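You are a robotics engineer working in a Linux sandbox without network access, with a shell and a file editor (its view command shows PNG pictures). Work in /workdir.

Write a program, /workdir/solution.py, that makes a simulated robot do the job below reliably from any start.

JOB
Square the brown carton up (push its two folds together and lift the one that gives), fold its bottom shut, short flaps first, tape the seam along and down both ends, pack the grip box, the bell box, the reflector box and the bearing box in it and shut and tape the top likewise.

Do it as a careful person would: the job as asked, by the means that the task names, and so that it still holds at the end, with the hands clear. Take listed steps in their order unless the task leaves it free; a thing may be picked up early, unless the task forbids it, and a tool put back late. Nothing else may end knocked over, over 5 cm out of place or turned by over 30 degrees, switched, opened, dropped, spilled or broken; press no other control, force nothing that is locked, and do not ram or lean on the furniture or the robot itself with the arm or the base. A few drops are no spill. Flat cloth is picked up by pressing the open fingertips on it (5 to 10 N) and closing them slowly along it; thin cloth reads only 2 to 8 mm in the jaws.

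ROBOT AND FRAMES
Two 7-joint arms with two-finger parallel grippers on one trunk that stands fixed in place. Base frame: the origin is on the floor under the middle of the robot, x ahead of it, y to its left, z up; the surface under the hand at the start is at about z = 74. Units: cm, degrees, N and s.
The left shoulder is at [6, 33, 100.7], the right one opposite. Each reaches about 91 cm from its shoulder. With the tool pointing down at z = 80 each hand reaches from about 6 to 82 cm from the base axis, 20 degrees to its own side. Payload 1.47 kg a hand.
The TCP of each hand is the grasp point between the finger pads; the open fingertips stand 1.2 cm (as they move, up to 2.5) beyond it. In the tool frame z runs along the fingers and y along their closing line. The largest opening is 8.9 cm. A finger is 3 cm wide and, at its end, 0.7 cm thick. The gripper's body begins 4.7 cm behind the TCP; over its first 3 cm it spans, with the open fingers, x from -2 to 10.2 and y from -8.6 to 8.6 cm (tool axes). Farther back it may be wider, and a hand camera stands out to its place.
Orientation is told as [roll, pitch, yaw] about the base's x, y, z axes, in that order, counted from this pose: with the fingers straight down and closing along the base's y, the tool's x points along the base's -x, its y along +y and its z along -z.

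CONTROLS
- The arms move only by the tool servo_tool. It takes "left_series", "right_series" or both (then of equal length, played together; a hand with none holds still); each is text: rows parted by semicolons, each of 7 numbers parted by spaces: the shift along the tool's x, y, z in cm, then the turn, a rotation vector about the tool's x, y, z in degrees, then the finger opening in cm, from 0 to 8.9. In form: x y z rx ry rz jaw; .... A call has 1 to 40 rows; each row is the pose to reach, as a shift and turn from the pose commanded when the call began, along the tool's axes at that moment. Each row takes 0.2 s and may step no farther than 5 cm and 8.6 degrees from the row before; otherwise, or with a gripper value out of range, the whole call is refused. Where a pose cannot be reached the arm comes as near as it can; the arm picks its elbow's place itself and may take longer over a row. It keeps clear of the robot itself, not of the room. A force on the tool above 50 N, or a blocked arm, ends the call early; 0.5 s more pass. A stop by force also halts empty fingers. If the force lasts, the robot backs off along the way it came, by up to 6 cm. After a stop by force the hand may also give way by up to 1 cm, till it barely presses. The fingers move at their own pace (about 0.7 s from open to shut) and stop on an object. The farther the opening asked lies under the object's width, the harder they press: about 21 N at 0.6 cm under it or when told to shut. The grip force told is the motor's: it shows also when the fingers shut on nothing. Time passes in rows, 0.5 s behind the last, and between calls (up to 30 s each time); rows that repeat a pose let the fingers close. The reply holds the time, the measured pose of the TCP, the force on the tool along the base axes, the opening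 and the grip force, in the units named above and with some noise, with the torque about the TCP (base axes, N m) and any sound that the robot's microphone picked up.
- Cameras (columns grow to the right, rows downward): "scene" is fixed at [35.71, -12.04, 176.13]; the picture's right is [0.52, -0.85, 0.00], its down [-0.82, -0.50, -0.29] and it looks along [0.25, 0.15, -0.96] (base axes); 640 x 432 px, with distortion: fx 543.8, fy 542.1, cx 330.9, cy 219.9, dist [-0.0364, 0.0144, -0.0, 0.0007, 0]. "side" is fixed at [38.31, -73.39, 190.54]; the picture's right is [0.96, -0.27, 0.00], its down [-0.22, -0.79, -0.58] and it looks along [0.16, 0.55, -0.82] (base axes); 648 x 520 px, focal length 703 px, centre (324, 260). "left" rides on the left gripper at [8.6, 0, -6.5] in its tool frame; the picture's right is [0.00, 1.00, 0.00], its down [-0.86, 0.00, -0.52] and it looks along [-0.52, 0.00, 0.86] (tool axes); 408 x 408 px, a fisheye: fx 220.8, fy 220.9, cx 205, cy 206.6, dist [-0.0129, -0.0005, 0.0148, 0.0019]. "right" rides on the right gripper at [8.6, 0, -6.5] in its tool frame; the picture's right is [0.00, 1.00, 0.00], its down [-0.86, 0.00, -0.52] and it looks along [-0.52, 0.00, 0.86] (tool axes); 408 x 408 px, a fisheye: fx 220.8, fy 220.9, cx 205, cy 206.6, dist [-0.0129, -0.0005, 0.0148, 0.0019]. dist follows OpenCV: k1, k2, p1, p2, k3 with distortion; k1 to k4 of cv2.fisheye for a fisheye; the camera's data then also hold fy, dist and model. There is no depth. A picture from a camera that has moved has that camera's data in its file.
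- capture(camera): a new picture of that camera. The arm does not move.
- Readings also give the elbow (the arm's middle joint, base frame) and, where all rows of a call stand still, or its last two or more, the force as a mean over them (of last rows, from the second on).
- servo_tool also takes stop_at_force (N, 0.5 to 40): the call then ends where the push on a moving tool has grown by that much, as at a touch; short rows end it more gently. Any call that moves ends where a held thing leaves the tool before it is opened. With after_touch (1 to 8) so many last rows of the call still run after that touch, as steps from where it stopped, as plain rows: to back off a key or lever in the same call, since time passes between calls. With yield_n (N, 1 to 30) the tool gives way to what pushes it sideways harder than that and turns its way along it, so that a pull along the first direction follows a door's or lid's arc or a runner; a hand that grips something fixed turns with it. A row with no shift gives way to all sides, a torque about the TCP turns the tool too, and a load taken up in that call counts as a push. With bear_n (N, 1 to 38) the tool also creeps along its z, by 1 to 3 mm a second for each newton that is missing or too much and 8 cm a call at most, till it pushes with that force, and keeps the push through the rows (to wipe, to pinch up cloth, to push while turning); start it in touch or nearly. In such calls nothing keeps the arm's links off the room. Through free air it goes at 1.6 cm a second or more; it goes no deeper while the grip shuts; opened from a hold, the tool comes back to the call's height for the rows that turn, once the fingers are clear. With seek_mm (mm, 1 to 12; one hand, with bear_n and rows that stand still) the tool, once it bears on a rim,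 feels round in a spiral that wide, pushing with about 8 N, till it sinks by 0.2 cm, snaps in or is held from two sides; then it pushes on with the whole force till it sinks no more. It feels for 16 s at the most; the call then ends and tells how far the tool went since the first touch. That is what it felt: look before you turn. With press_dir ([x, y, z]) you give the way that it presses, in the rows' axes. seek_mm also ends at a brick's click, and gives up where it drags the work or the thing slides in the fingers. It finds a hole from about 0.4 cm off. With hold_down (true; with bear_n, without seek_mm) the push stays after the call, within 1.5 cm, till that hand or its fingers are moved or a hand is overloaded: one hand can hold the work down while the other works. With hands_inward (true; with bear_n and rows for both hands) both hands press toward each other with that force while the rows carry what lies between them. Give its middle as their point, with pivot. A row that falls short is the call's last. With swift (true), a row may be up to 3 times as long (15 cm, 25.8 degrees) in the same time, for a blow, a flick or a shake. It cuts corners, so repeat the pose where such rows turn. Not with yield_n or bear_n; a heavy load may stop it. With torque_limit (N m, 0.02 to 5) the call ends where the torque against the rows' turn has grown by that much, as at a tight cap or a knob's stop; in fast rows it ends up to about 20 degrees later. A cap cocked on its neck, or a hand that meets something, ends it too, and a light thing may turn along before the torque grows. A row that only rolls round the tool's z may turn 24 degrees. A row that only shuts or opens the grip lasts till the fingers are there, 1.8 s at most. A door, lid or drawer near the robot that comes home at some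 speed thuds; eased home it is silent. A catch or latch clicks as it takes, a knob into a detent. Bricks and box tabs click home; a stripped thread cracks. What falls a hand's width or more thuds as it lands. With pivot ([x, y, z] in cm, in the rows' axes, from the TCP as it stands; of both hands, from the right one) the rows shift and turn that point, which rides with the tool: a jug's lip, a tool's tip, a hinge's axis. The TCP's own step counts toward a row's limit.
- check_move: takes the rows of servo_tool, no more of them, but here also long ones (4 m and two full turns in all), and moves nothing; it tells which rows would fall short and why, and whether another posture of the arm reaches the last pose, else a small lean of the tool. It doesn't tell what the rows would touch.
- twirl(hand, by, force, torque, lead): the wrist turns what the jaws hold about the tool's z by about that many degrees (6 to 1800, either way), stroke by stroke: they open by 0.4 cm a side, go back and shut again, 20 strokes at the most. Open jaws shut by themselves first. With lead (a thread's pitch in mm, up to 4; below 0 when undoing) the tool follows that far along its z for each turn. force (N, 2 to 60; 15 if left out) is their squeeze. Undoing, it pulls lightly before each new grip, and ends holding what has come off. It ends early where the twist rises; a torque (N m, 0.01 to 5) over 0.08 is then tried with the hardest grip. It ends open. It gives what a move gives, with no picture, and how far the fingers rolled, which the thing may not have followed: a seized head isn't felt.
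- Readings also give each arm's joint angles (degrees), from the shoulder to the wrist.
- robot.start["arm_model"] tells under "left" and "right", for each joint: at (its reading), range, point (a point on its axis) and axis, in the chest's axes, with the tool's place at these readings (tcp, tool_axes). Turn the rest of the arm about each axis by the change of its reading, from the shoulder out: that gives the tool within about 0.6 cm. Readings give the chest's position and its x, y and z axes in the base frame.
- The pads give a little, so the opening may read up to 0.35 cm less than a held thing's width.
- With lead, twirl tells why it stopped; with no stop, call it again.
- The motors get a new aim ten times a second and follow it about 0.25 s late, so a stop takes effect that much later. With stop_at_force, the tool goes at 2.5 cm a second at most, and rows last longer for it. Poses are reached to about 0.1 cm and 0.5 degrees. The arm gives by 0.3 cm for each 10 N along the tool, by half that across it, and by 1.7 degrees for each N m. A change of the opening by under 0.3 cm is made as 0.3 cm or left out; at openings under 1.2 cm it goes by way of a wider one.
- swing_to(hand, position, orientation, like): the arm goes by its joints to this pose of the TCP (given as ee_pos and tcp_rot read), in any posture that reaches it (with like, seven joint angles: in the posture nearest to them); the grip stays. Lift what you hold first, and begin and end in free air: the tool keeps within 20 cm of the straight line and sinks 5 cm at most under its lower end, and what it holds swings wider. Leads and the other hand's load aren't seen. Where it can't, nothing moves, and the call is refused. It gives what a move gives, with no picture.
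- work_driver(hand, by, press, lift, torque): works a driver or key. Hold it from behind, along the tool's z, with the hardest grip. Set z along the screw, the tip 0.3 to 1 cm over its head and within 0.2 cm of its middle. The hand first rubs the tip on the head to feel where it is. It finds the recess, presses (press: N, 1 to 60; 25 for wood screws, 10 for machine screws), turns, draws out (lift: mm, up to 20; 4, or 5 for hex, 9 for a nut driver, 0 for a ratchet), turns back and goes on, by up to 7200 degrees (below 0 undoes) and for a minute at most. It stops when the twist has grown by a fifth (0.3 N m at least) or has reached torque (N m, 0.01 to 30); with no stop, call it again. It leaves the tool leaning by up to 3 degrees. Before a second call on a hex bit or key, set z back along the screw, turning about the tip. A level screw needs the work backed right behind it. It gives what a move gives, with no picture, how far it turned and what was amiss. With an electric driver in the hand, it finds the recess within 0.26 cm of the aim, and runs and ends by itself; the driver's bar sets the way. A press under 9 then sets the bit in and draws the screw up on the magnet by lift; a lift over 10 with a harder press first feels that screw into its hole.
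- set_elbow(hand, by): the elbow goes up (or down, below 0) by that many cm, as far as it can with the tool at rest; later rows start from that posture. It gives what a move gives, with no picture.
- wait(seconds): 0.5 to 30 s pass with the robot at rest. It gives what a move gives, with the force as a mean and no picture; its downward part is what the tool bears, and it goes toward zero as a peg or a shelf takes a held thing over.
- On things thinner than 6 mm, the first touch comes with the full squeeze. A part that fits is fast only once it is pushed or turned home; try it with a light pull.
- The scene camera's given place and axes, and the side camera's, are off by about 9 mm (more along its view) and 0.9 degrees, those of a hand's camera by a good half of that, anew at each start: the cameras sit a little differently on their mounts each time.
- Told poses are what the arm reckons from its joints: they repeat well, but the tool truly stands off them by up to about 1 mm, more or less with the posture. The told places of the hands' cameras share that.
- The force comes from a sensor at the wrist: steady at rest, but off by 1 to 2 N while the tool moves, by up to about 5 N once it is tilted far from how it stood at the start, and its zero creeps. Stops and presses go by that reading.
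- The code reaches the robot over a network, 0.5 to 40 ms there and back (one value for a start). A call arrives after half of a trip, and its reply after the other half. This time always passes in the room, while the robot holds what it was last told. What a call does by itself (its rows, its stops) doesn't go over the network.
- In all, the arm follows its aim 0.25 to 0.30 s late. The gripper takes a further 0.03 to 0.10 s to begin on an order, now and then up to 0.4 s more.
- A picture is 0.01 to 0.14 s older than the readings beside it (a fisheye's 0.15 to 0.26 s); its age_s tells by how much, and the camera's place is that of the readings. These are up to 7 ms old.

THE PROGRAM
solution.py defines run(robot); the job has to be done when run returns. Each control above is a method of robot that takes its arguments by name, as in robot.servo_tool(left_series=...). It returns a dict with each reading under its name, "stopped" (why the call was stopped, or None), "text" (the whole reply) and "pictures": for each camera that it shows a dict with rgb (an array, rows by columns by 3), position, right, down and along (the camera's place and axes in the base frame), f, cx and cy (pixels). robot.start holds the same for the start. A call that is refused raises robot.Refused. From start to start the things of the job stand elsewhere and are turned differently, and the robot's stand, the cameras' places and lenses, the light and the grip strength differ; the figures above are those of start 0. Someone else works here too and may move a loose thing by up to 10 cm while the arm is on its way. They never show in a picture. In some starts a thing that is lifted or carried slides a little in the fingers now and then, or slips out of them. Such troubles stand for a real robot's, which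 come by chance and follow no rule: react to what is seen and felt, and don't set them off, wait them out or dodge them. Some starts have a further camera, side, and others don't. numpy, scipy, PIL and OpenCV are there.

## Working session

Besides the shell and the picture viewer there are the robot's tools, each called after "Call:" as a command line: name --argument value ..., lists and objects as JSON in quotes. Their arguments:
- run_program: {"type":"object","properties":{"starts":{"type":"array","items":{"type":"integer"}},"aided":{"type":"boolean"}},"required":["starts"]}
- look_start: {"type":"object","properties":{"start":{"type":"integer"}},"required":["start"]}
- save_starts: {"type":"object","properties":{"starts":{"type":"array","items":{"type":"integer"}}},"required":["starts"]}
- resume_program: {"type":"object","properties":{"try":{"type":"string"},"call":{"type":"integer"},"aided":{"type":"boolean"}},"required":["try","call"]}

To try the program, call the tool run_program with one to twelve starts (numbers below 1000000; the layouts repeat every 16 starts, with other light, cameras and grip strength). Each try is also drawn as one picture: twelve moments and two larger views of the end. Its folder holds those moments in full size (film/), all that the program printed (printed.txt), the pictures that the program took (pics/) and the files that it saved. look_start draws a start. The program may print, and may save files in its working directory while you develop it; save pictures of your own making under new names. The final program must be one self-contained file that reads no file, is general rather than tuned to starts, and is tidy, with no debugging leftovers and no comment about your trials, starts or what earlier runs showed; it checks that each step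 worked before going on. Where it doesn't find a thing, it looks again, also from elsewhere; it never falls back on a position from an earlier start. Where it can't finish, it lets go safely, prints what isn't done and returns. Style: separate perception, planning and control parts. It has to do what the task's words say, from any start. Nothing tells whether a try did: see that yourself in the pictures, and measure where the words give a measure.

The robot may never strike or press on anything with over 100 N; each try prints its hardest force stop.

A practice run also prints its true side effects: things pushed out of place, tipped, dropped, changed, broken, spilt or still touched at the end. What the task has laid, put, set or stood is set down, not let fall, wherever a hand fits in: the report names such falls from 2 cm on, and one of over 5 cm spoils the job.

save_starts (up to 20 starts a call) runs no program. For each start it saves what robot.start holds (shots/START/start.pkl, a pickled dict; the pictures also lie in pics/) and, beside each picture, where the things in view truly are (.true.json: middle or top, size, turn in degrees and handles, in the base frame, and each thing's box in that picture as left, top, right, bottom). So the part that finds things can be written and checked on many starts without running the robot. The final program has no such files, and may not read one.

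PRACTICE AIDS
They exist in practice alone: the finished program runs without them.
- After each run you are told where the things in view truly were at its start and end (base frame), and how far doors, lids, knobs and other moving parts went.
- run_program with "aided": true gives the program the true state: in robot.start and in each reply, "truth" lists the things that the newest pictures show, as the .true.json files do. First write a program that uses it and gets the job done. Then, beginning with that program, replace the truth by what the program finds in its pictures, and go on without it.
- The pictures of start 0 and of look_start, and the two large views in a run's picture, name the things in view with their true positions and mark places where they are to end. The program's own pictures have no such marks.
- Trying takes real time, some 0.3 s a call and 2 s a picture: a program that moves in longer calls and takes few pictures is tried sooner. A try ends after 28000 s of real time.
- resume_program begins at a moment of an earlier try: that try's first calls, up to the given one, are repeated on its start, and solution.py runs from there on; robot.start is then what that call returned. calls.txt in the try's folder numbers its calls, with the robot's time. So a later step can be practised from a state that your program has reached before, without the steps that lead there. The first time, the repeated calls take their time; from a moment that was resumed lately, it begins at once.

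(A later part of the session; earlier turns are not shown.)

```bash
cd /workdir; cat dev/src/i_job.py
```

```text
# ======================================================================================
# The job
# ======================================================================================

class Job:
    """The steps of the job. Each is repeated, after a new look at the carton, until its test holds."""

    def __init__(self, robot):
        self.arms = Arms(robot)
        self.eyes = Eyes(self.arms)
        self.bench = self.planner = self.carton = self.work_spot = None
        self.guesses, self.pictures = (), ()
        self.spots, self.handled, self.inside = {}, [], {}
        self.ends_taped = {'bottom': set(), 'top': set()}

    def steps(self):
        """Each step as its name, its test, its action and how often it may be tried."""
        def folded(carton):
            return min(carton.left_flap, carton.right_flap) > 25

        def shutting(end):
            return [(f'fold the short {end} flaps', lambda carton: carton.short_flaps > 0, self.fold_short_flaps, 3),
                    (f'fold the long {end} flaps', folded, self.fold_long_flaps, 4),
                    (f'tape the {end}', lambda _: self.is_taped(end), lambda: self.tape(end), 4)]

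        bottom, top = shutting('bottom'), shutting('top')
        return [('find the things', lambda carton: carton is not None, self.survey, 3),
                ('square the carton up', lambda carton: carton.corner > 82, self.square_up, 8),
                ('stand the carton up', lambda carton: carton.attitude is STANDING, self.stand_up, 3),
                bottom[0], ('turn the carton lengthwise', self.is_at_work_spot, self.drag, 3), *bottom[1:],
                ('turn the carton over', lambda carton: carton.lower_flaps > 0, self.turn_over, 5),
                ('spread the top flaps', lambda carton: carton.is_flared, self.flare, 3),
                *[(f'pack the {box.name}', lambda _, box=box: self.is_packed(box), lambda box=box: self.pack(box), 6)
                  for box in BOXES],
                *top]

    def run(self):
        steps = self.steps()
        for n, (name, *step) in enumerate(steps):
            if DEV.skip(self, n, name): continue  #DEV
            try:
                self.achieve(name, *step)
            except Failed as why:
                print(f'Stopped: {why}. Not done: {", ".join(name for name, *_ in steps[n:])}.')
                break
        else:
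            print('The carton is packed and taped.')
        self.arms.withdraw()

    def achieve(self, name, test, action, tries):
        for _ in range(tries):
            if test(self.observe()):
                return
            try:
                action()
            except Failed as why:
                print(f'Trying to {name}: {why}.')
                DEV.failed(self)  #DEV
                self.arms.withdraw()
        if not test(self.observe()):
            raise Failed(f'could not {name}')

    def observe(self):
        """The carton; it is looked for anew after each action that may have changed it."""
        if self.guesses:
            self.carton, self.pictures = self.eyes.find_carton(self.guesses)
            if self.carton.is_flared and self.handled:
                self.inside = self.eyes.look_inside(self.carton, self.handled)
            self.guesses = ()
        return self.carton

    def approach(self, plan, *outcomes):
        """Brings the hands over the carton for a plan, after which it may be as in one of the outcomes."""
        self.guesses = (self.carton,)
        paths = paths_of(plan)
        self.arms.enter(paths)
        self.confirm_carton(paths)
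        self.arms.tare(*paths)
        self.guesses = (*outcomes, self.carton)

    def confirm_carton(self, hands):
        return self.eyes.confirm(hands, self.carton.spot, lambda pictures: fit_carton(pictures, self.carton))

    def survey(self):
        for pictures in self.eyes.overviews():
            fit = fit_carton(pictures, FLAT_CARTON.at(Spot(60, -15, 90)), 35, 90)
            print('  survey', fit)  #DEV
            if fit.is_sure(0.4):
                break
        else:
            raise Failed('the carton is not found')
        carton, pictures = self.eyes.calibrate(FLAT_CARTON.at(fit.spot.facing(90)), pictures)
        self.bench = Bench(pictures[:2], carton.spot)
        self.planner = Planner(self.arms.models, self.bench)
        self.spots = {'tape gun': Spot(55, -45, 0), **{box.name: Spot(62, 15, 0) for box in BOXES}}
        self.find_gun(pictures[1:2])
        for box in BOXES:
            self.find_box(box, pictures[:1] + pictures[2:5])
        self.bench.note_tray(np.median([self.spots[box.name] for box in BOXES], 0))
        self.carton = carton
        DEV.carton(carton, None, pictures[:2])  #DEV

    def locate(self, name, hand, fit_in, pictures):
        """Finds a thing in these pictures, if any are given, or else in new ones, and notes its spot."""
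        fit = pictures and fit_in(pictures, 30)
        if fit: print('  survey', name, np.round(fit.values, 1), round(fit.share, 2), fit.count, DEV.true(name))  #DEV
        if not (fit and fit.is_sure(0.5)):
            fit = self.eyes.find(name, hand, self.spots[name], fit_in)
        self.spots[name] = fit.spot
        return fit

    def find_gun(self, pictures=()):
        near = self.spots['tape gun']
        spot = self.locate('tape gun', 'right', lambda shots, reach: fit_gun(shots, near, reach, 180), pictures).spot
        self.bench.note_gun(spot)
        return spot

    def find_box(self, box, pictures=()):
        """The box, with its size as it now lies, and its spot."""
        near = self.spots[box.name]
        fit = self.locate(box.name, 'left', lambda shots, reach: fit_box(shots, box, near, reach=reach), pictures)
        box = box._replace(size=fit.values[3:])
        self.bench.note_box(box, fit.spot)
        return box, fit.spot

    def square_up(self):
        if self.carton.corner > 15:
            return self.overbend()
        goal = self.planner.opening_spot(self.carton.spot)
        return self.open_up() if goal == self.carton.spot else self.slide(goal)

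    def slide(self, goal):
        plan = self.planner.choose(slide_plans(self.carton.spot, goal), HERE)
        self.approach(plan, self.carton.at(goal))
        self.arms.feel_in(plan['near'])
        self.arms.move(0.5, rest=3, **plan['press'])
        shifts = self.arms.press(9, dict.fromkeys(HANDS, -Z), 1.5, 0.035)
        self.arms.move(0.8, rest=2, **offset(plan['slide'], shifts))
        print('    slid', self.arms.load('left'), self.arms.load('right'))  #DEV
        self.arms.move(1.5, **plan['away'])

    def open_up(self):
        spot, arms = self.carton.spot, self.arms
        plan = self.planner.choose([opening_plan()], spot)
        half_open = spot.point(X * (FOLD - OPENING_SHIFT - LONG / 2 - SHORT / 2 * cos(30)))
        self.approach(plan, self.carton._replace(x=half_open[0], y=half_open[1], corner=30))
        arms.move(**plan['near'])
        arms.feel_in(plan['down'], 9)
        arms.move(0.3, rest=3, **plan['push'])
        shifts = arms.press(25, {hand: -SIDE[hand] * heading(spot.yaw) for hand in HANDS}, 2.0)
        plan = plan_at(spot, opening_plan(1.0 + np.linalg.norm(shifts['left'] - shifts['right']) / 2))
        arms.move(rest=2, **plan['give'])
        print('    gave', arms.load('left'), arms.load('right'))  #DEV
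        if np.linalg.norm(arms.load('right')) > 18:
            raise Failed('the fold does not give')
        arms.move(**plan['raise'])
        print('    raised', arms.load('left'), arms.load('right'))  #DEV
        arms.move(**plan['ease'])
        arms.move(**plan['away'])

    def overbend(self):
        carton, arms = self.carton, self.arms
        fold = LONG / 2 + SHORT / 2 * cos(carton.corner)
        plan = self.planner.choose([overbend_plan(fold, carton.corner)], carton.spot)
        square = carton.spot.point(X * (fold - LONG / 2))
        self.approach(plan, carton._replace(x=square[0], y=square[1], corner=90))
        arms.move(**plan['near'])
        arms.feel_in(plan['down'], 9)
        for stage in ('raise', 'leave', 'bend'):
            arms.move(1.5, **plan[stage])
            print('   ', stage, arms.load('left'), arms.load('right'))  #DEV
        arms.wait(15)
        arms.move(**plan['ease'])
        arms.move(**plan['away'])

    def tumble(self, plans, outcome):
        """Squeezes the carton between both hands and turns it a quarter round."""
        plan, arms = self.planner.choose(plans, self.carton.spot), self.arms
        self.approach(plan, outcome)
        arms.feel_in(plan['near'])
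        arms.move(0.4, rest=3, **plan['squeeze'])
        print('    squeeze', arms.load('left'), arms.load('right'))  #DEV
        if np.linalg.norm(arms.load('left') - arms.load('right')) < 4:
            arms.move(**plan['near'])
            raise Failed('the carton is not between the hands')
        arms.move(1.5, **plan['turn'])
        print('    turned', arms.load('left'), arms.load('right'))  #DEV
        arms.move(0.25, rest=1, **plan['lower'])
        arms.move(0.5, **plan['loose'])
        arms.move(**plan['away'])

    def stand_up(self):
        self.tumble(stand_up_plans(), self.carton._replace(attitude=STANDING, corner=90))

    def turn_over(self):
        carton = self.carton
        if carton.attitude is STANDING:
            self.tumble(flip_plans(STANDING), carton._replace(attitude=ON_END))
        else:
            self.tumble(flip_plans(ON_END), carton.with_flaps(0, 0)._replace(attitude=STANDING, lower_flaps=90))

    def bend_flaps(self, plans, outcome, hold, jam=None):
        """Bends two flaps, holds them there so that they take a set, and lets them come back."""
        plan, arms = self.planner.choose(plans, self.carton.spot), self.arms
        self.approach(plan, outcome)
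        arms.feel_in(plan['near'])
        jammed = arms.move(rest=2, touch=jam, **plan['fold'])
        print('    folded', jammed, arms.load('left'), arms.load('right'))  #DEV
        if jammed:
            arms.move(1.0, **plan['near'])
            arms.move(**plan['over'])
            return False
        arms.wait(hold)
        arms.move(**plan['ease'])
        arms.move(**plan['away'])
        return True

    def fold_short_flaps(self):
        self.bend_flaps(short_flap_plans(self.carton.middle), self.carton._replace(short_flaps=88), 20)

    def fold_long_flaps(self):
        carton = self.carton
        plans = long_flap_plans(carton.middle, min(carton.left_flap, carton.right_flap, 0))
        if not self.bend_flaps(plans, carton.with_flaps(88, 50), 15, jam=14):
            print('The long flaps catch on the short ones, which are bent down again.')
            self.observe()
            self.fold_short_flaps()

    def flare(self):
        self.bend_flaps(flare_plans(self.carton.middle), self.carton.with_flaps(0, -FLARE), 10)

    def is_at_work_spot(self, carton):
        return self.work_spot is not None and carton.spot.apart(self.work_spot) < 2.5

    def drag(self):
        """Takes the standing carton by a long flap and slides it to the spot where it is taped and packed."""
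        carton, arms = self.carton, self.arms
        self.work_spot = self.work_spot or self.planner.work_spot(carton.spot, self.spots)
        plan = self.planner.choose([pinch_plan(carton.middle, self.planner.way(carton.spot, self.work_spot))], HERE)
        self.approach(plan, carton.at(self.work_spot))
        arms.feel_in(plan['down'])
        arms.grip(right=0.0)
        print('    pinch', arms.width('right'))  #DEV
        try:
            if arms.width('right') < 0.15:
                raise Failed('the flap is not between the fingers')
            arms.move(1.0, 4, rest=2, **plan['slide'])
        finally:
            arms.grip(right=4.5)
        arms.move(**plan['away'])

    def is_taped(self, end):
        if len(self.ends_taped[end]) == 2: print('  cover', seam_cover(self.pictures, self.carton)); DEV.ends(self)  #DEV
        return len(self.ends_taped[end]) == 2 and seam_cover(self.pictures, self.carton) > 0.85

    def tape(self, end):
        carton, planner, arms = self.carton, self.planner, self.arms
        spot, top = carton.spot, top_of(carton.middle)
        gun_spot, plans = self.find_gun(), tape_plans(top)
        choice = planner.rank(plans, spot, held=HELD_GUN, ignore=['tape gun'])
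        plan, last_pitch = plan_at(spot, plans[choice]), LAST_PITCHES[choice]
        taking = planner.taking(gun_spot, carton, plan)
        second_hold = planner.choose(second_hold_plans(top), spot)
        first_hold = planner.choose(first_hold_plans(top), spot, then=[second_hold])
        self.guesses = (carton,)
        arms.park()
        arms.turn_for('left', paths_of(first_hold, second_hold)['left'])
        arms.enter(paths_of(taking, plan))
        self.eyes.confirm(['right'], gun_spot, lambda pictures: fit_gun(pictures, gun_spot), 360)
        arms.tare('right')
        gun = TapeGun(arms, self.eyes, taking)
        try:
            gun.take()
            arms.move(4.5, 8, rest=2, **first_hold['over'])
            self.confirm_carton(['left'])
            gun.weigh(plan['beside']['right'], (last_pitch, FIRST_PITCH))
            gun.gauge()
            self.guesses = (carton.with_flaps(90, 90), carton)
            first, seam, last = tape_track(top, last_pitch)
            self.hold_down(first_hold, 15)
            gun.move(plan['near']['right'])
            gun.roll(spot, first)
            self.let_up(first_hold)
            gun.roll(spot, seam)
            self.hold_down(second_hold, 15)
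            gun.roll(spot, last)
            gun.move(plan['away']['right'][:2], 1.0)
            self.let_up(second_hold)
            gun.move(plan['away']['right'][2:])
        except Failed:
            arms.withdraw(['left'])
            if gun.is_held and gun.zeros:
                gun.move([shifted(arms.aim['right'], 9 * Z)], 1.0)
            raise
        finally:
            self.ends_taped[end] |= gun.ends_taped
            gun.put_back()

    def hold_down(self, plan, force):
        arms = self.arms
        arms.move(4.5, 8, rest=2, **plan['over'])
        arms.tare('left')
        arms.move(**plan['near'])
        arms.move(0.5, rest=3, **plan['press'])
        arms.press(force, {'left': -Z}, 2.5)

    def let_up(self, plan):
        self.arms.move(1.0, **plan['near'])
        self.arms.move(**plan['away'])
        self.arms.park(['left'])

    def is_packed(self, box):
        home = SLOTS[box.name].home
        return box.name in self.inside and (not home or self.inside[box.name].centre[0] / home > 0.85)

    def pack(self, box):
        return self.push(box) if box.name in self.inside else self.bring(box)

    def bring(self, usual):
        """Picks a box up and sets it down in the carton; if that fails, it is set down where it was."""
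        arms, (box, spot) = self.arms, self.find_box(usual)
        pick, put = self.planner.packing(box, spot, self.inside.values(), self.carton)
        arms.enter(paths_of(pick, plan_at(self.carton.spot, put)))
        seen = self.eyes.confirm(['left'], spot, lambda pictures: fit_box(pictures, box, spot),
                                 90 if box.size[0] == box.size[1] else 180)
        pick = {name: offset(stage, {'left': seen.centre - spot.centre}) for name, stage in pick.items()}
        self.guesses = (self.carton,)
        arms.move(**pick['near'])
        arms.feel_in(pick['down'])
        try:
            arms.grip(left=0.0)
            self.check_grip(box)
            self.handled += [usual] * all(other is not usual for other in self.handled)
            arms.move(2.0, **pick['lift'])
            self.check_grip(box)
            arms.move(rest=2, **plan_at(self.carton.spot, put)['above'])
            self.check_grip(box)
            put = plan_at(self.confirm_carton(['left']), put)
            self.lower(box, put)
        except Failed:
            if arms.width('left') > 1 and arms.pose('left').p[2] > TABLE + 12:
                arms.move(left=pick['lift']['left'][::-1])
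                arms.move(1.0, touch=4, left=shifted(pick['lift']['left'][0], -3.5 * Z))
            arms.grip(left=box.size[1] + 2.0)
            raise
        arms.grip(left=put['rise']['left'][0].jaw)
        self.bench.forget(box.name)
        arms.move(1.0, **put['rise'])
        arms.move(2.0, **put['away'])

    def check_grip(self, box):
        print('    width', self.arms.width('left'))  #DEV
        if abs(self.arms.width('left') - box.size[1]) > 0.6:
            raise Failed('it is not between the fingers')

    def lower(self, box, put):
        """Lowers the held box till it is felt to stand on the carton's floor."""
        arms = self.arms
        try:
            arms.move(2.0, **put['in'])
            arms.move(1.0, touch=4, **offset(put['set'], {'left': -0.8 * Z}))
            print('    set', arms.pose('left').p - put['set']['left'][0].p)  #DEV
            self.check_grip(box)
            if arms.pose('left').p[2] > put['set']['left'][0].p[2] + 1.9:
                raise Failed('it met something on its way down')
        except Failed:
            arms.move(2.0, **put['above'])
            raise

    def push(self, box):
        arms, spot = self.arms, self.carton.spot
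        plan = plan_at(spot, push_plan(self.inside[box.name], SLOTS[box.name].home))
        self.approach(plan)
        arms.move(2.0, **plan['near'])
        arms.feel_in(plan['down'])
        arms.move(0.6, touch=6, **plan['push'])
        arms.move(1.5, **plan['away'])


def run(robot):
    DEV.begin(robot)  #DEV
    Job(robot).run()
```

```bash
cd /workdir; cat dev/src/f_rig.py dev/src/g_eyes.py dev/src/z_dev.py dev/mk3.py
```

```text
# ======================================================================================
# Control: moving the arms
# ======================================================================================

GIVE = 0.08


class Arms:
    """Moves the two hands through poses given in the base frame and keeps their latest readings."""

    def __init__(self, robot):
        self.robot, self.state = robot, robot.start
        self.models = {hand: ArmModel(hand, robot.start) for hand in HANDS}
        self.aim = {hand: self.pose(hand) for hand in HANDS}
        self.zero = {hand: self.force(hand) for hand in HANDS}
        self.sounds = []

    def pose(self, hand):
        R = Rotation.from_euler('xyz', self.state[hand + '_tcp_rot'], degrees=True).as_matrix() @ TOOL_DOWN
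        return Pose(vec(*self.state[hand + '_ee_pos']), R, min(8.8, max(0.0, self.width(hand))))

    def width(self, hand):
        return self.state[hand + '_gripper_width']

    def force(self, hand):
        return vec(*self.state[hand + '_wrist_force'])

    def tare(self, *hands):
        self.zero.update({hand: self.force(hand) for hand in hands})

    def load(self, hand):
        """The force on a hand since it was last tared."""
        return self.force(hand) - self.zero[hand]

    def _take(self, reply):
        self.state = reply
        for line in reply['text'].splitlines():
            if line.startswith('heard:'):
                self.sounds += [word.strip() for word in line[len('heard:'):].split(',')]

    def _call(self, rows, touch):
        """One servo_tool call; a hand without rows is told to keep its aim, and so its push."""
        count = max(map(len, rows.values()))
        series = {}
        for hand, start in self.aim.items():
            numbers = [(*(start.R.T @ (row.p - start.p)), *turn_between(start.R, row.R), row.jaw)
                       for row in rows.get(hand, [start] * count)]
            series[hand + '_series'] = '; '.join(' '.join(f'{v:.4f}' for v in row) for row in numbers)
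        self._take(self.robot.servo_tool(**series, **({'stop_at_force': touch} if touch else {})))
        short = [line for line in self.state['text'].splitlines() if 'out of reach' in line]
        why = self.state['stopped'] or (short[0] if short else None)
        self.aim.update({hand: path[-1] for hand, path in rows.items()})
        if why:
            print('    stop:', why[:200])  #DEV
            self.aim = {hand: self.pose(hand)._replace(jaw=aim.jaw) for hand, aim in self.aim.items()}
        return why

    def move(self, stride=3.0, twist=7.0, rest=0, touch=None, **poses):
        """Moves each named hand in straight lines through its poses, then rests for some rows.

        With touch, it stops where the push has grown by so many newtons and returns True.
        """
        poses = {hand: [path] if isinstance(path, Pose) else list(path) for hand, path in poses.items()}
        poses = {hand: [self.models[hand].within_reach(pose, -0.6) for pose in path] for hand, path in poses.items()}
        rows = {hand: path + path[-1:] * rest for hand, path in between(self.aim, poses, stride, twist).items()}
        while any(rows.values()):
            part = {hand: path[:40] for hand, path in rows.items()}
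            why = self._call(part, touch)
            if why and 'as much as was asked' in why:
                return True
            if why and 'left the tool' not in why:
                raise Failed(why)
            done = max(1, int(re.search(r'row (\d+)', why)[1])) if why else 40
            rows = {hand: path[done:] for hand, path in rows.items()}
            if why:
                rows = between(self.aim, {hand: path or part[hand][-1:] for hand, path in rows.items()}, stride, twist)
        return False

    def feel_in(self, stage, touch=6.0):
        """Goes through a stage in which nothing ought to be met."""
        if self.move(stride=1.0, rest=1, touch=touch, **stage):
            raise Failed('a hand met something on its way in')

    def press(self, force, ways, limit, give=GIVE):
        """Moves each hand along its way until it pushes with that force; gives the shift of each."""
        gone = dict.fromkeys(ways, 0.0)
        for _ in range(12):
            lack = {hand: force + self.load(hand) @ way for hand, way in ways.items()}
            print('    press', force, np.round(list(lack.values()), 1), np.round(list(gone.values()), 2))  #DEV
            if max(map(abs, lack.values())) < 0.8 + 0.08 * force:
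                return {hand: gone[hand] * way for hand, way in ways.items()}
            step = {hand: np.clip(lack[hand] * give, -0.6, 0.6) for hand in ways}
            gone = {hand: gone[hand] + step[hand] for hand in ways}
            if max(map(abs, gone.values())) > limit:
                break
            self.move(0.3, rest=3, **{hand: shifted(self.aim[hand], step[hand] * way) for hand, way in ways.items()})
        raise Failed('the hands do not feel what they should press on')

    def grip(self, **jaws):
        self.move(rest=4, **{hand: self.aim[hand]._replace(jaw=jaw) for hand, jaw in jaws.items()})

    def wait(self, seconds):
        """Lets time pass; both hands keep their push."""
        self.move(rest=round(seconds / 0.2), **self.aim)

    def park(self, hands=HANDS):
        goals = {hand: parked(hand, self.aim[hand]) for hand in hands}
        if any(span(self.aim[hand], goal, 2, 8) > 1 for hand, goal in goals.items()):
            self.move(4.5, 8, **goals)

    def turn_for(self, hand, path):
        """Turns a parked hand to the path's first orientation, in a posture that lasts through the path."""
        first = parked(hand, path[0])
        joints, _ = self.models[hand].posture(path, self.state[hand + '_joint angles'])
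        if self.models[hand].debug[-1] > 7: print('    POSTURE', hand, self.models[hand].debug)  #DEV
        angles = Rotation.from_matrix(first.R @ TOOL_DOWN.T).as_euler('xyz', degrees=True)
        try:
            self._take(self.robot.swing_to(hand=hand, position=first.p.round(3).tolist(),
                                           orientation=angles.round(3).tolist(), like=joints.round(1).tolist()))
        except self.robot.Refused as refusal:
            print('    SWING REFUSED', refusal)  #DEV
            self.move(4.5, 8, **{hand: first})
        else:
            reached = self.pose(hand) if self.state['stopped'] else first
            self.aim[hand] = reached._replace(jaw=self.aim[hand].jaw)

    def enter(self, paths, busy=()):
        """Brings the hands to the start of their paths by way of the parking places; busy hands stay."""
        self.park([hand for hand in HANDS if hand not in busy])
        for hand, path in paths.items():
            self.turn_for(hand, path)
        self.move(4.5, 8, rest=2, **{hand: path[0] for hand, path in paths.items()})

    def withdraw(self, hands=HANDS):
        """Draws empty hands back along their fingers and up, wherever they were left."""
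        low = [hand for hand in hands if self.aim[hand].p[2] < TABLE + 27]
        for shift in (lambda aim: -2.5 * aim.R[:, 2], lambda aim: Z * max(0, TABLE + 28 - aim.p[2])):
            for hand in low:
                with contextlib.suppress(Failed):
                    self.move(1.5, touch=15, **{hand: shifted(self.aim[hand], shift(self.aim[hand]))})
        for hand in hands:
            with contextlib.suppress(Failed):
                self.park([hand])


# ======================================================================================
# Control: looking
# ======================================================================================

class Eyes:
    """Takes pictures with the hands' cameras, from one place after another till a thing is found."""

    def __init__(self, arms):
        self.arms = arms
        self.mounts = {hand: np.zeros(6) for hand in HANDS}

    def picture(self, hand):
        data = self.arms.robot.capture(camera=hand)['pictures'][hand]
        DEV.shot(hand, data, self)  #DEV
        return Picture(data, self.mounts[hand])

    def look(self, **poses):
        self.arms.enter({hand: [self.arms.models[hand].within_reach(pose)] for hand, pose in poses.items()})
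        return [self.picture(hand) for hand in poses]

    def look_round(self, target, hands, first=()):
        """Pictures of a place, each time from elsewhere."""
        for angle, out, up in (*first, (125, 20, 28), (150, 24, 38), (95, 18, 42)):
            yield self.look(**{hand: view_pose(target + out * heading(angle * SIDE[hand]) + up * Z, target, Z)
                               for hand in hands})

    def overviews(self):
        """Pictures of the whole table, each time from elsewhere."""
        for ahead, up, aside in ((52, 46, 0), (45, 52, 10), (50, 50, -10)):
            yield self.look(**{hand: view_pose(vec(ahead, y + aside, TABLE + up), vec(58, y + aside, TABLE), X)
                               for hand, y in (('left', 10), ('right', -36))})

    def calibrate(self, carton, pictures):
        """Finds how the cameras sit on the hands, from pictures of the flat carton with the wrists turned."""
        target = carton.spot.point(TABLE * Z)
        for hand, model in self.arms.models.items():
            toward = unit(level(target - model.shoulder))
            back = np.clip(np.linalg.norm(level(target - model.shoulder)) - 56, 0, 30)
            poses = [view_pose(target - toward * (back + more) + aside * np.cross(Z, toward) + up * Z, target,
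                               rot(Z, turn) @ toward)
                     for turn, more, aside, up in ((-65, 6, 8, 30), (0, 0, 0, 26), (65, 10, -8, 38))]
            self.arms.enter({hand: [model.within_reach(pose) for pose in poses]})
            for pose in poses:
                self.arms.move(4.5, 8, rest=2, **{hand: model.within_reach(pose)})
                pictures = pictures + [self.picture(hand)]
        fit = fit_outline(pictures, carton.shape, CARTON_TINT, carton[:3], [3, 3, 10], list(self.mounts.values()))
        print('  calibrated', fit, self.mounts)  #DEV
        if not fit.is_sure(0.8):
            for mount in self.mounts.values():
                mount[:] = 0
            raise Failed('the pictures of the carton do not agree')
        return carton.at(fit.spot), pictures

    def find_carton(self, guesses):
        """The carton as it is now, starting from the guess that suits best, and the pictures that show it."""
        target = guesses[0].spot.point(Z * guesses[0].blocks()[0].centre[2])
        for n, pictures in enumerate(self.look_round(target, HANDS)):
            fits = [fit_carton(pictures, guess, 12 + 6 * n, 36 + 27 * n) for guess in guesses]
            fit = best_fit(fits)
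            guess = next(guess for guess, other in zip(guesses, fits) if other is fit)
            print('  carton', *[f'{np.round(f.values, 1)} {f.share:.2f} {f.count}' for f in fits], sep='\n     ')  #DEV
            DEV.carton(guess, fit, pictures)  #DEV
            if fit.is_sure(0.7):
                return Carton(*fit.values, *guess[6:]).at(fit.spot.facing(guess.yaw)), pictures
        raise Failed('the carton is not found')

    def find(self, name, hand, near, fit_in):
        """The fit of a small thing; fit_in(pictures, reach) looks for it."""
        pictures = []
        for n, more in enumerate(self.look_round(near.point(Z * (TABLE + 2)), [hand], [(170, 6, 30)])):
            pictures = pictures[-1:] + more
            fit = fit_in(pictures, 12 + 10 * n)
            print('  find', name, np.round(fit.values, 1), round(fit.share, 2), fit.count, DEV.true(name))  #DEV
            if fit.is_sure(0.6):
                return fit
        raise Failed(f'the {name} is not found')

    def look_inside(self, carton, boxes):
        """Those of the boxes that lie in the open carton, as blocks in its frame."""
        pictures, inside = self.look(left=carton.spot.pose(inside_view())), {}
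        fit = fit_carton(pictures, carton)
        spot = fit.spot.facing(carton.yaw) if fit.is_sure(0.7) else carton.spot
        for box in boxes:
            fit = fit_box(pictures, box, spot._replace(yaw=spot.yaw + 90), CARTON_FLOOR, 9)
            x, y, _ = (fit.spot.centre - spot.centre) @ rot(Z, spot.yaw)
            print('  inside', box.name, np.round([x, y, wrap(fit.spot.yaw - spot.yaw - 90, 180)], 1), fit.values[3:], round(fit.share, 2), fit.count, DEV.local(box.name))  #DEV
            if fit.is_sure(0.5) and abs(x) < LONG / 2 and abs(y) < SHORT / 2:
                inside[box.name], = box_blocks(x, y, fit.spot.yaw - spot.yaw, *fit.values[3:], floor=CARTON_FLOOR)
        return inside

    def confirm(self, hands, spot, fit_in, period=180, leeway=1.5):
        """Makes sure, from where the hands now are, that a thing has not been moved; gives its spot as seen."""
        fit = fit_in([self.picture(hand) for hand in hands])
        print('  confirm', np.round(np.subtract(fit.spot.facing(spot.yaw, period), spot), 1), round(fit.share, 2), fit.count)  #DEV
        seen = fit.spot.facing(spot.yaw, period) if fit.is_sure(0.6) else spot
        if spot.apart(seen) > leeway:
            raise Failed('it has been moved')
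        return seen


import pickle, zlib, base64, time, os, traceback
np.set_printoptions(precision=2, suppress=True, linewidth=170)
RESUME = None
STOP = 99
ENDS = 1
class Dev:
    def begin(s, robot):
        s.robot, s.calls, s.T, s.n, s.ns, s.ncart = robot, 0, {}, 0, 0, 0
        s.blob = pickle.loads(zlib.decompress(base64.b64decode(RESUME))) if RESUME else None
        if s.blob:
            s.calls = s.blob['calls']
            for k, v in s.blob['start'].items():
                if k not in robot.start: robot.start[k] = v
        s.start = {k: robot.start[k] for k in ('arm_model', 'chest position', 'chest axes')}
        s.take(robot.start)
        for name in ('servo_tool', 'swing_to', 'capture', 'wait', 'check_move'):
            def wrapped(f=getattr(robot, name), **k):
                s.calls += 1
                r = f(**k); s.take(r); return r
            setattr(robot, name, wrapped)
    def take(s, r):
        for t in r.get('truth') or []: s.T[t['name']] = t
        s.clock = r.get('clock', getattr(s, 'clock', 0))
    def true(s, name):
        t = s.T.get(name) or s.T.get('red ' + name)
        return '' if not t else f"TRUE {t.get('handles', [t.get('centre')])[0]} {t.get('yaw')} tilt {t.get('tilt')}"
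    def shot(s, hand, data, eyes):
        s.last = {**data, 'rgb': np.asarray(data['rgb'])}
        s.ns += 1
        ok, png = cv2.imencode('.png', s.last['rgb'][..., ::-1])
        pickle.dump((s.calls, hand, {**s.last, 'rgb': png}, eyes.mounts[hand].copy(), eyes.arms.pose(hand)[:], list(s.T.values())), open('shots.pkl', 'ab'))
    def carton(s, guess, fit, pictures):
        c = guess if fit is None else Carton(*fit.values, *guess[6:])
        ims = []
        for P in pictures:
            im = np.clip(P.rgb * 120, 0, 255).astype(np.uint8)[..., ::-1].copy(); blocks = c.blocks()
            keep, px, n = outline(P, blocks, edge_marks(blocks, 0.7)); off = colour_edges(P, CARTON_TINT, px, n, 4)
            for p, o in zip(px, off): cv2.circle(im, tuple(np.round(p).astype(int).tolist()), 1, (0, 255, 0) if abs(o) < 1.3 else (255, 0, 255), -1)
            ims.append(im[:320])
        cv2.imwrite(f'fit_{s.calls:04d}.jpg', np.hstack(ims))
        i = s.T.get('brown carton inside')
        if i: print('     TRUE', i.get('top') or i.get('centre'), i.get('yaw'), ' '.join(f"{''.join(w[0] for w in k.split()[2:])}={t['now']:.0f}" for k, t in sorted(s.T.items()) if k.startswith('brown') and 'now' in t))
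    def gun(s, arms):
        t = s.T.get('red tape gun')
        if not t: return ''
        h = arms.pose('right'); A = h.R @ GRASP.R.T; o = h.p - A @ GRASP.p
        a, b = (vec(*t['handles'][0]) - o) @ A, (vec(*t['centre']) - o) @ A
        return f'TRUE handle {a} centre {b} pitch {-math.degrees(math.atan2(b[2] - a[2], b[0] - a[0])):.1f}'
    def roller(s, gun, spot):
        h = gun.arms.pose('right'); A = h.R @ GRASP.R.T; o = h.p - A @ GRASP.p
        return 'at ' + str((o + A @ (gun.slip[:3] + rot(Y, gun.slip[3]) @ ROLLER) - spot.centre) @ rot(Z, spot.yaw))
    def failed(s, job):
        import sys
        print('     in', ' > '.join(f'{f.name}:{f.lineno}' for f in traceback.extract_tb(sys.exc_info()[2])[1:]), 'call', s.calls)
        s.robot.capture(camera='scene')
    def local(s, name):
        t, i = s.T.get(name), s.T.get('brown carton inside')
        if not (t and i): return ''
        return f"TRUE {(vec(*t['centre']) - vec(*(i.get('top') or i.get('centre')))) @ rot(Z, wrap(i['yaw'], 180) + 180)} tilt {t.get('tilt')}"
    def ends(s, job):
        if not ENDS or getattr(s, 'ends_at', None) == job.carton[:3]: return
        s.ends_at = job.carton[:3]; c = job.carton; top = top_of(c.middle)
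        R = leaning(X, 12, -X)
        job.eyes.look(left=c.spot.pose(Pose(vec(-18, -2, top + 15) - R @ CAMERA_IN_TOOL, R, 8.8)))
        job.eyes.look(left=c.spot.pose(view_pose(vec(22, -10, top + 14), vec(8, 0, top - 2), Z)))
    def skip(s, job, n, name):
        if s.blob and n < s.blob['n']: return True
        if s.blob and n == s.blob['n']:
            b = s.blob; tup = lambda c: c and Carton(*c[:8], {0: STANDING, 1: LYING, 2: ON_END}[c[8]])
            job.carton, job.guesses = tup(b['carton']), tuple(map(tup, b['guesses']))
            job.spots = {k: Spot(*v) for k, v in b['spots'].items()}; job.ends_taped = b.get('ends', job.ends_taped); job.handled = [x for x in BOXES if x.name in b.get('handled', ())]; job.inside = {k: Block(*v) for k, v in b.get('inside', {}).items()}
            job.work_spot = b['work'] and Spot(*b['work'])
            for h in HANDS: job.eyes.mounts[h][:] = b['mounts'][h]; job.arms.aim[h] = Pose(*b['aim'][h])
            job.bench = Bench.__new__(Bench); B = job.bench
            B.ground = np.dstack([np.moveaxis(np.indices(B.SIZE), 0, -1) * B.CELL + B.CORNER, np.full(B.SIZE, TABLE)])
            B.edge, B.coloured, B.layers = b['edge'], b['coloured'], {}
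            for k, (h, m) in b['layers'].items(): B._lay(k, h, m, 1)
            job.planner = Planner(job.arms.models, B)
        if n >= STOP: return True
        print(f'=== {n} {name}: call {s.calls} clock {s.clock} cpu {time.process_time():.0f}')
        if job.bench:
            tup = lambda c: c and (*c[:8], 0 if c.attitude is STANDING else 1 if c.attitude is LYING else 2)
            B = job.bench
            b = dict(n=n, calls=s.calls, start=s.start, carton=tup(job.carton), guesses=[tup(g) for g in job.guesses],
                     spots={k: v[:] for k, v in job.spots.items()}, ends=job.ends_taped, handled=[x.name for x in job.handled], inside={k: v[:] for k, v in job.inside.items()}, work=job.work_spot and job.work_spot[:],
                     mounts=job.eyes.mounts, aim={h: a[:] for h, a in job.arms.aim.items()}, edge=B.edge, coloured=B.coloured,
                     layers={k: (h, d <= 0) for k, (h, d) in B.layers.items()})
            open(f'state_{n:02d}.txt', 'wb').write(base64.b64encode(zlib.compress(pickle.dumps(b))))
            if n == 1 and hasattr(B, 'rgb'):
                im = np.clip(B.rgb * 120, 0, 255).astype(np.uint8)[..., ::-1].copy()
                for k, (h, d) in B.layers.items():
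                    cs = cv2.findContours((d <= 0).astype(np.uint8), cv2.RETR_EXTERNAL, cv2.CHAIN_APPROX_NONE)[0]
                    cv2.drawContours(im, cs, -1, {'board': (255, 0, 0), 'other things': (255, 0, 255), 'tray': (0, 255, 255)}.get(k, (0, 255, 0)), 1)
                im[int((B.edge - B.CORNER[0]) / B.CELL)] = (0, 0, 255)
                cv2.imwrite('bench.png', im[::-1, ::-1])
        return False
DEV = Dev()
#!/usr/bin/env python
"""mk3.py [final] [stop=N] [from=RUNDIR:N]"""
import sys,re,glob,pickle,zlib,base64,py_compile
S='/workdir/dev/src/'
s=''.join(open(S+f+'.py').read() for f in ('a_geo','b_model','c_see','d_kin','e_plan','f_rig','g_eyes','h_gun','i_job'))
A=dict(a.split('=') if '=' in a else (a,1) for a in sys.argv[1:])
if 'final' in A:
    s=''.join(l for l in s.splitlines(True) if not l.rstrip().endswith('#DEV'))
else:
    s+=open(S+'z_dev.py').read()
    if 'stop' in A: s=s.replace('STOP = 99','STOP = '+A['stop'])
    if 'from' in A:
        r,n=A['from'].split(':'); d=glob.glob(f'/workdir/runs/{r}*')[0]; b=open(f'{d}/state_{int(n):02d}.txt').read()
        s=s.replace('RESUME = None',f'RESUME = {b!r}'); print('try',d.split('/')[-1],'call',pickle.loads(zlib.decompress(base64.b64decode(b)))['calls'])
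out=A.get('out','/workdir/solution.py')
open(out,'w').write(s); py_compile.compile(out,doraise=True); print('ok',len(s.splitlines()),'lines')
```

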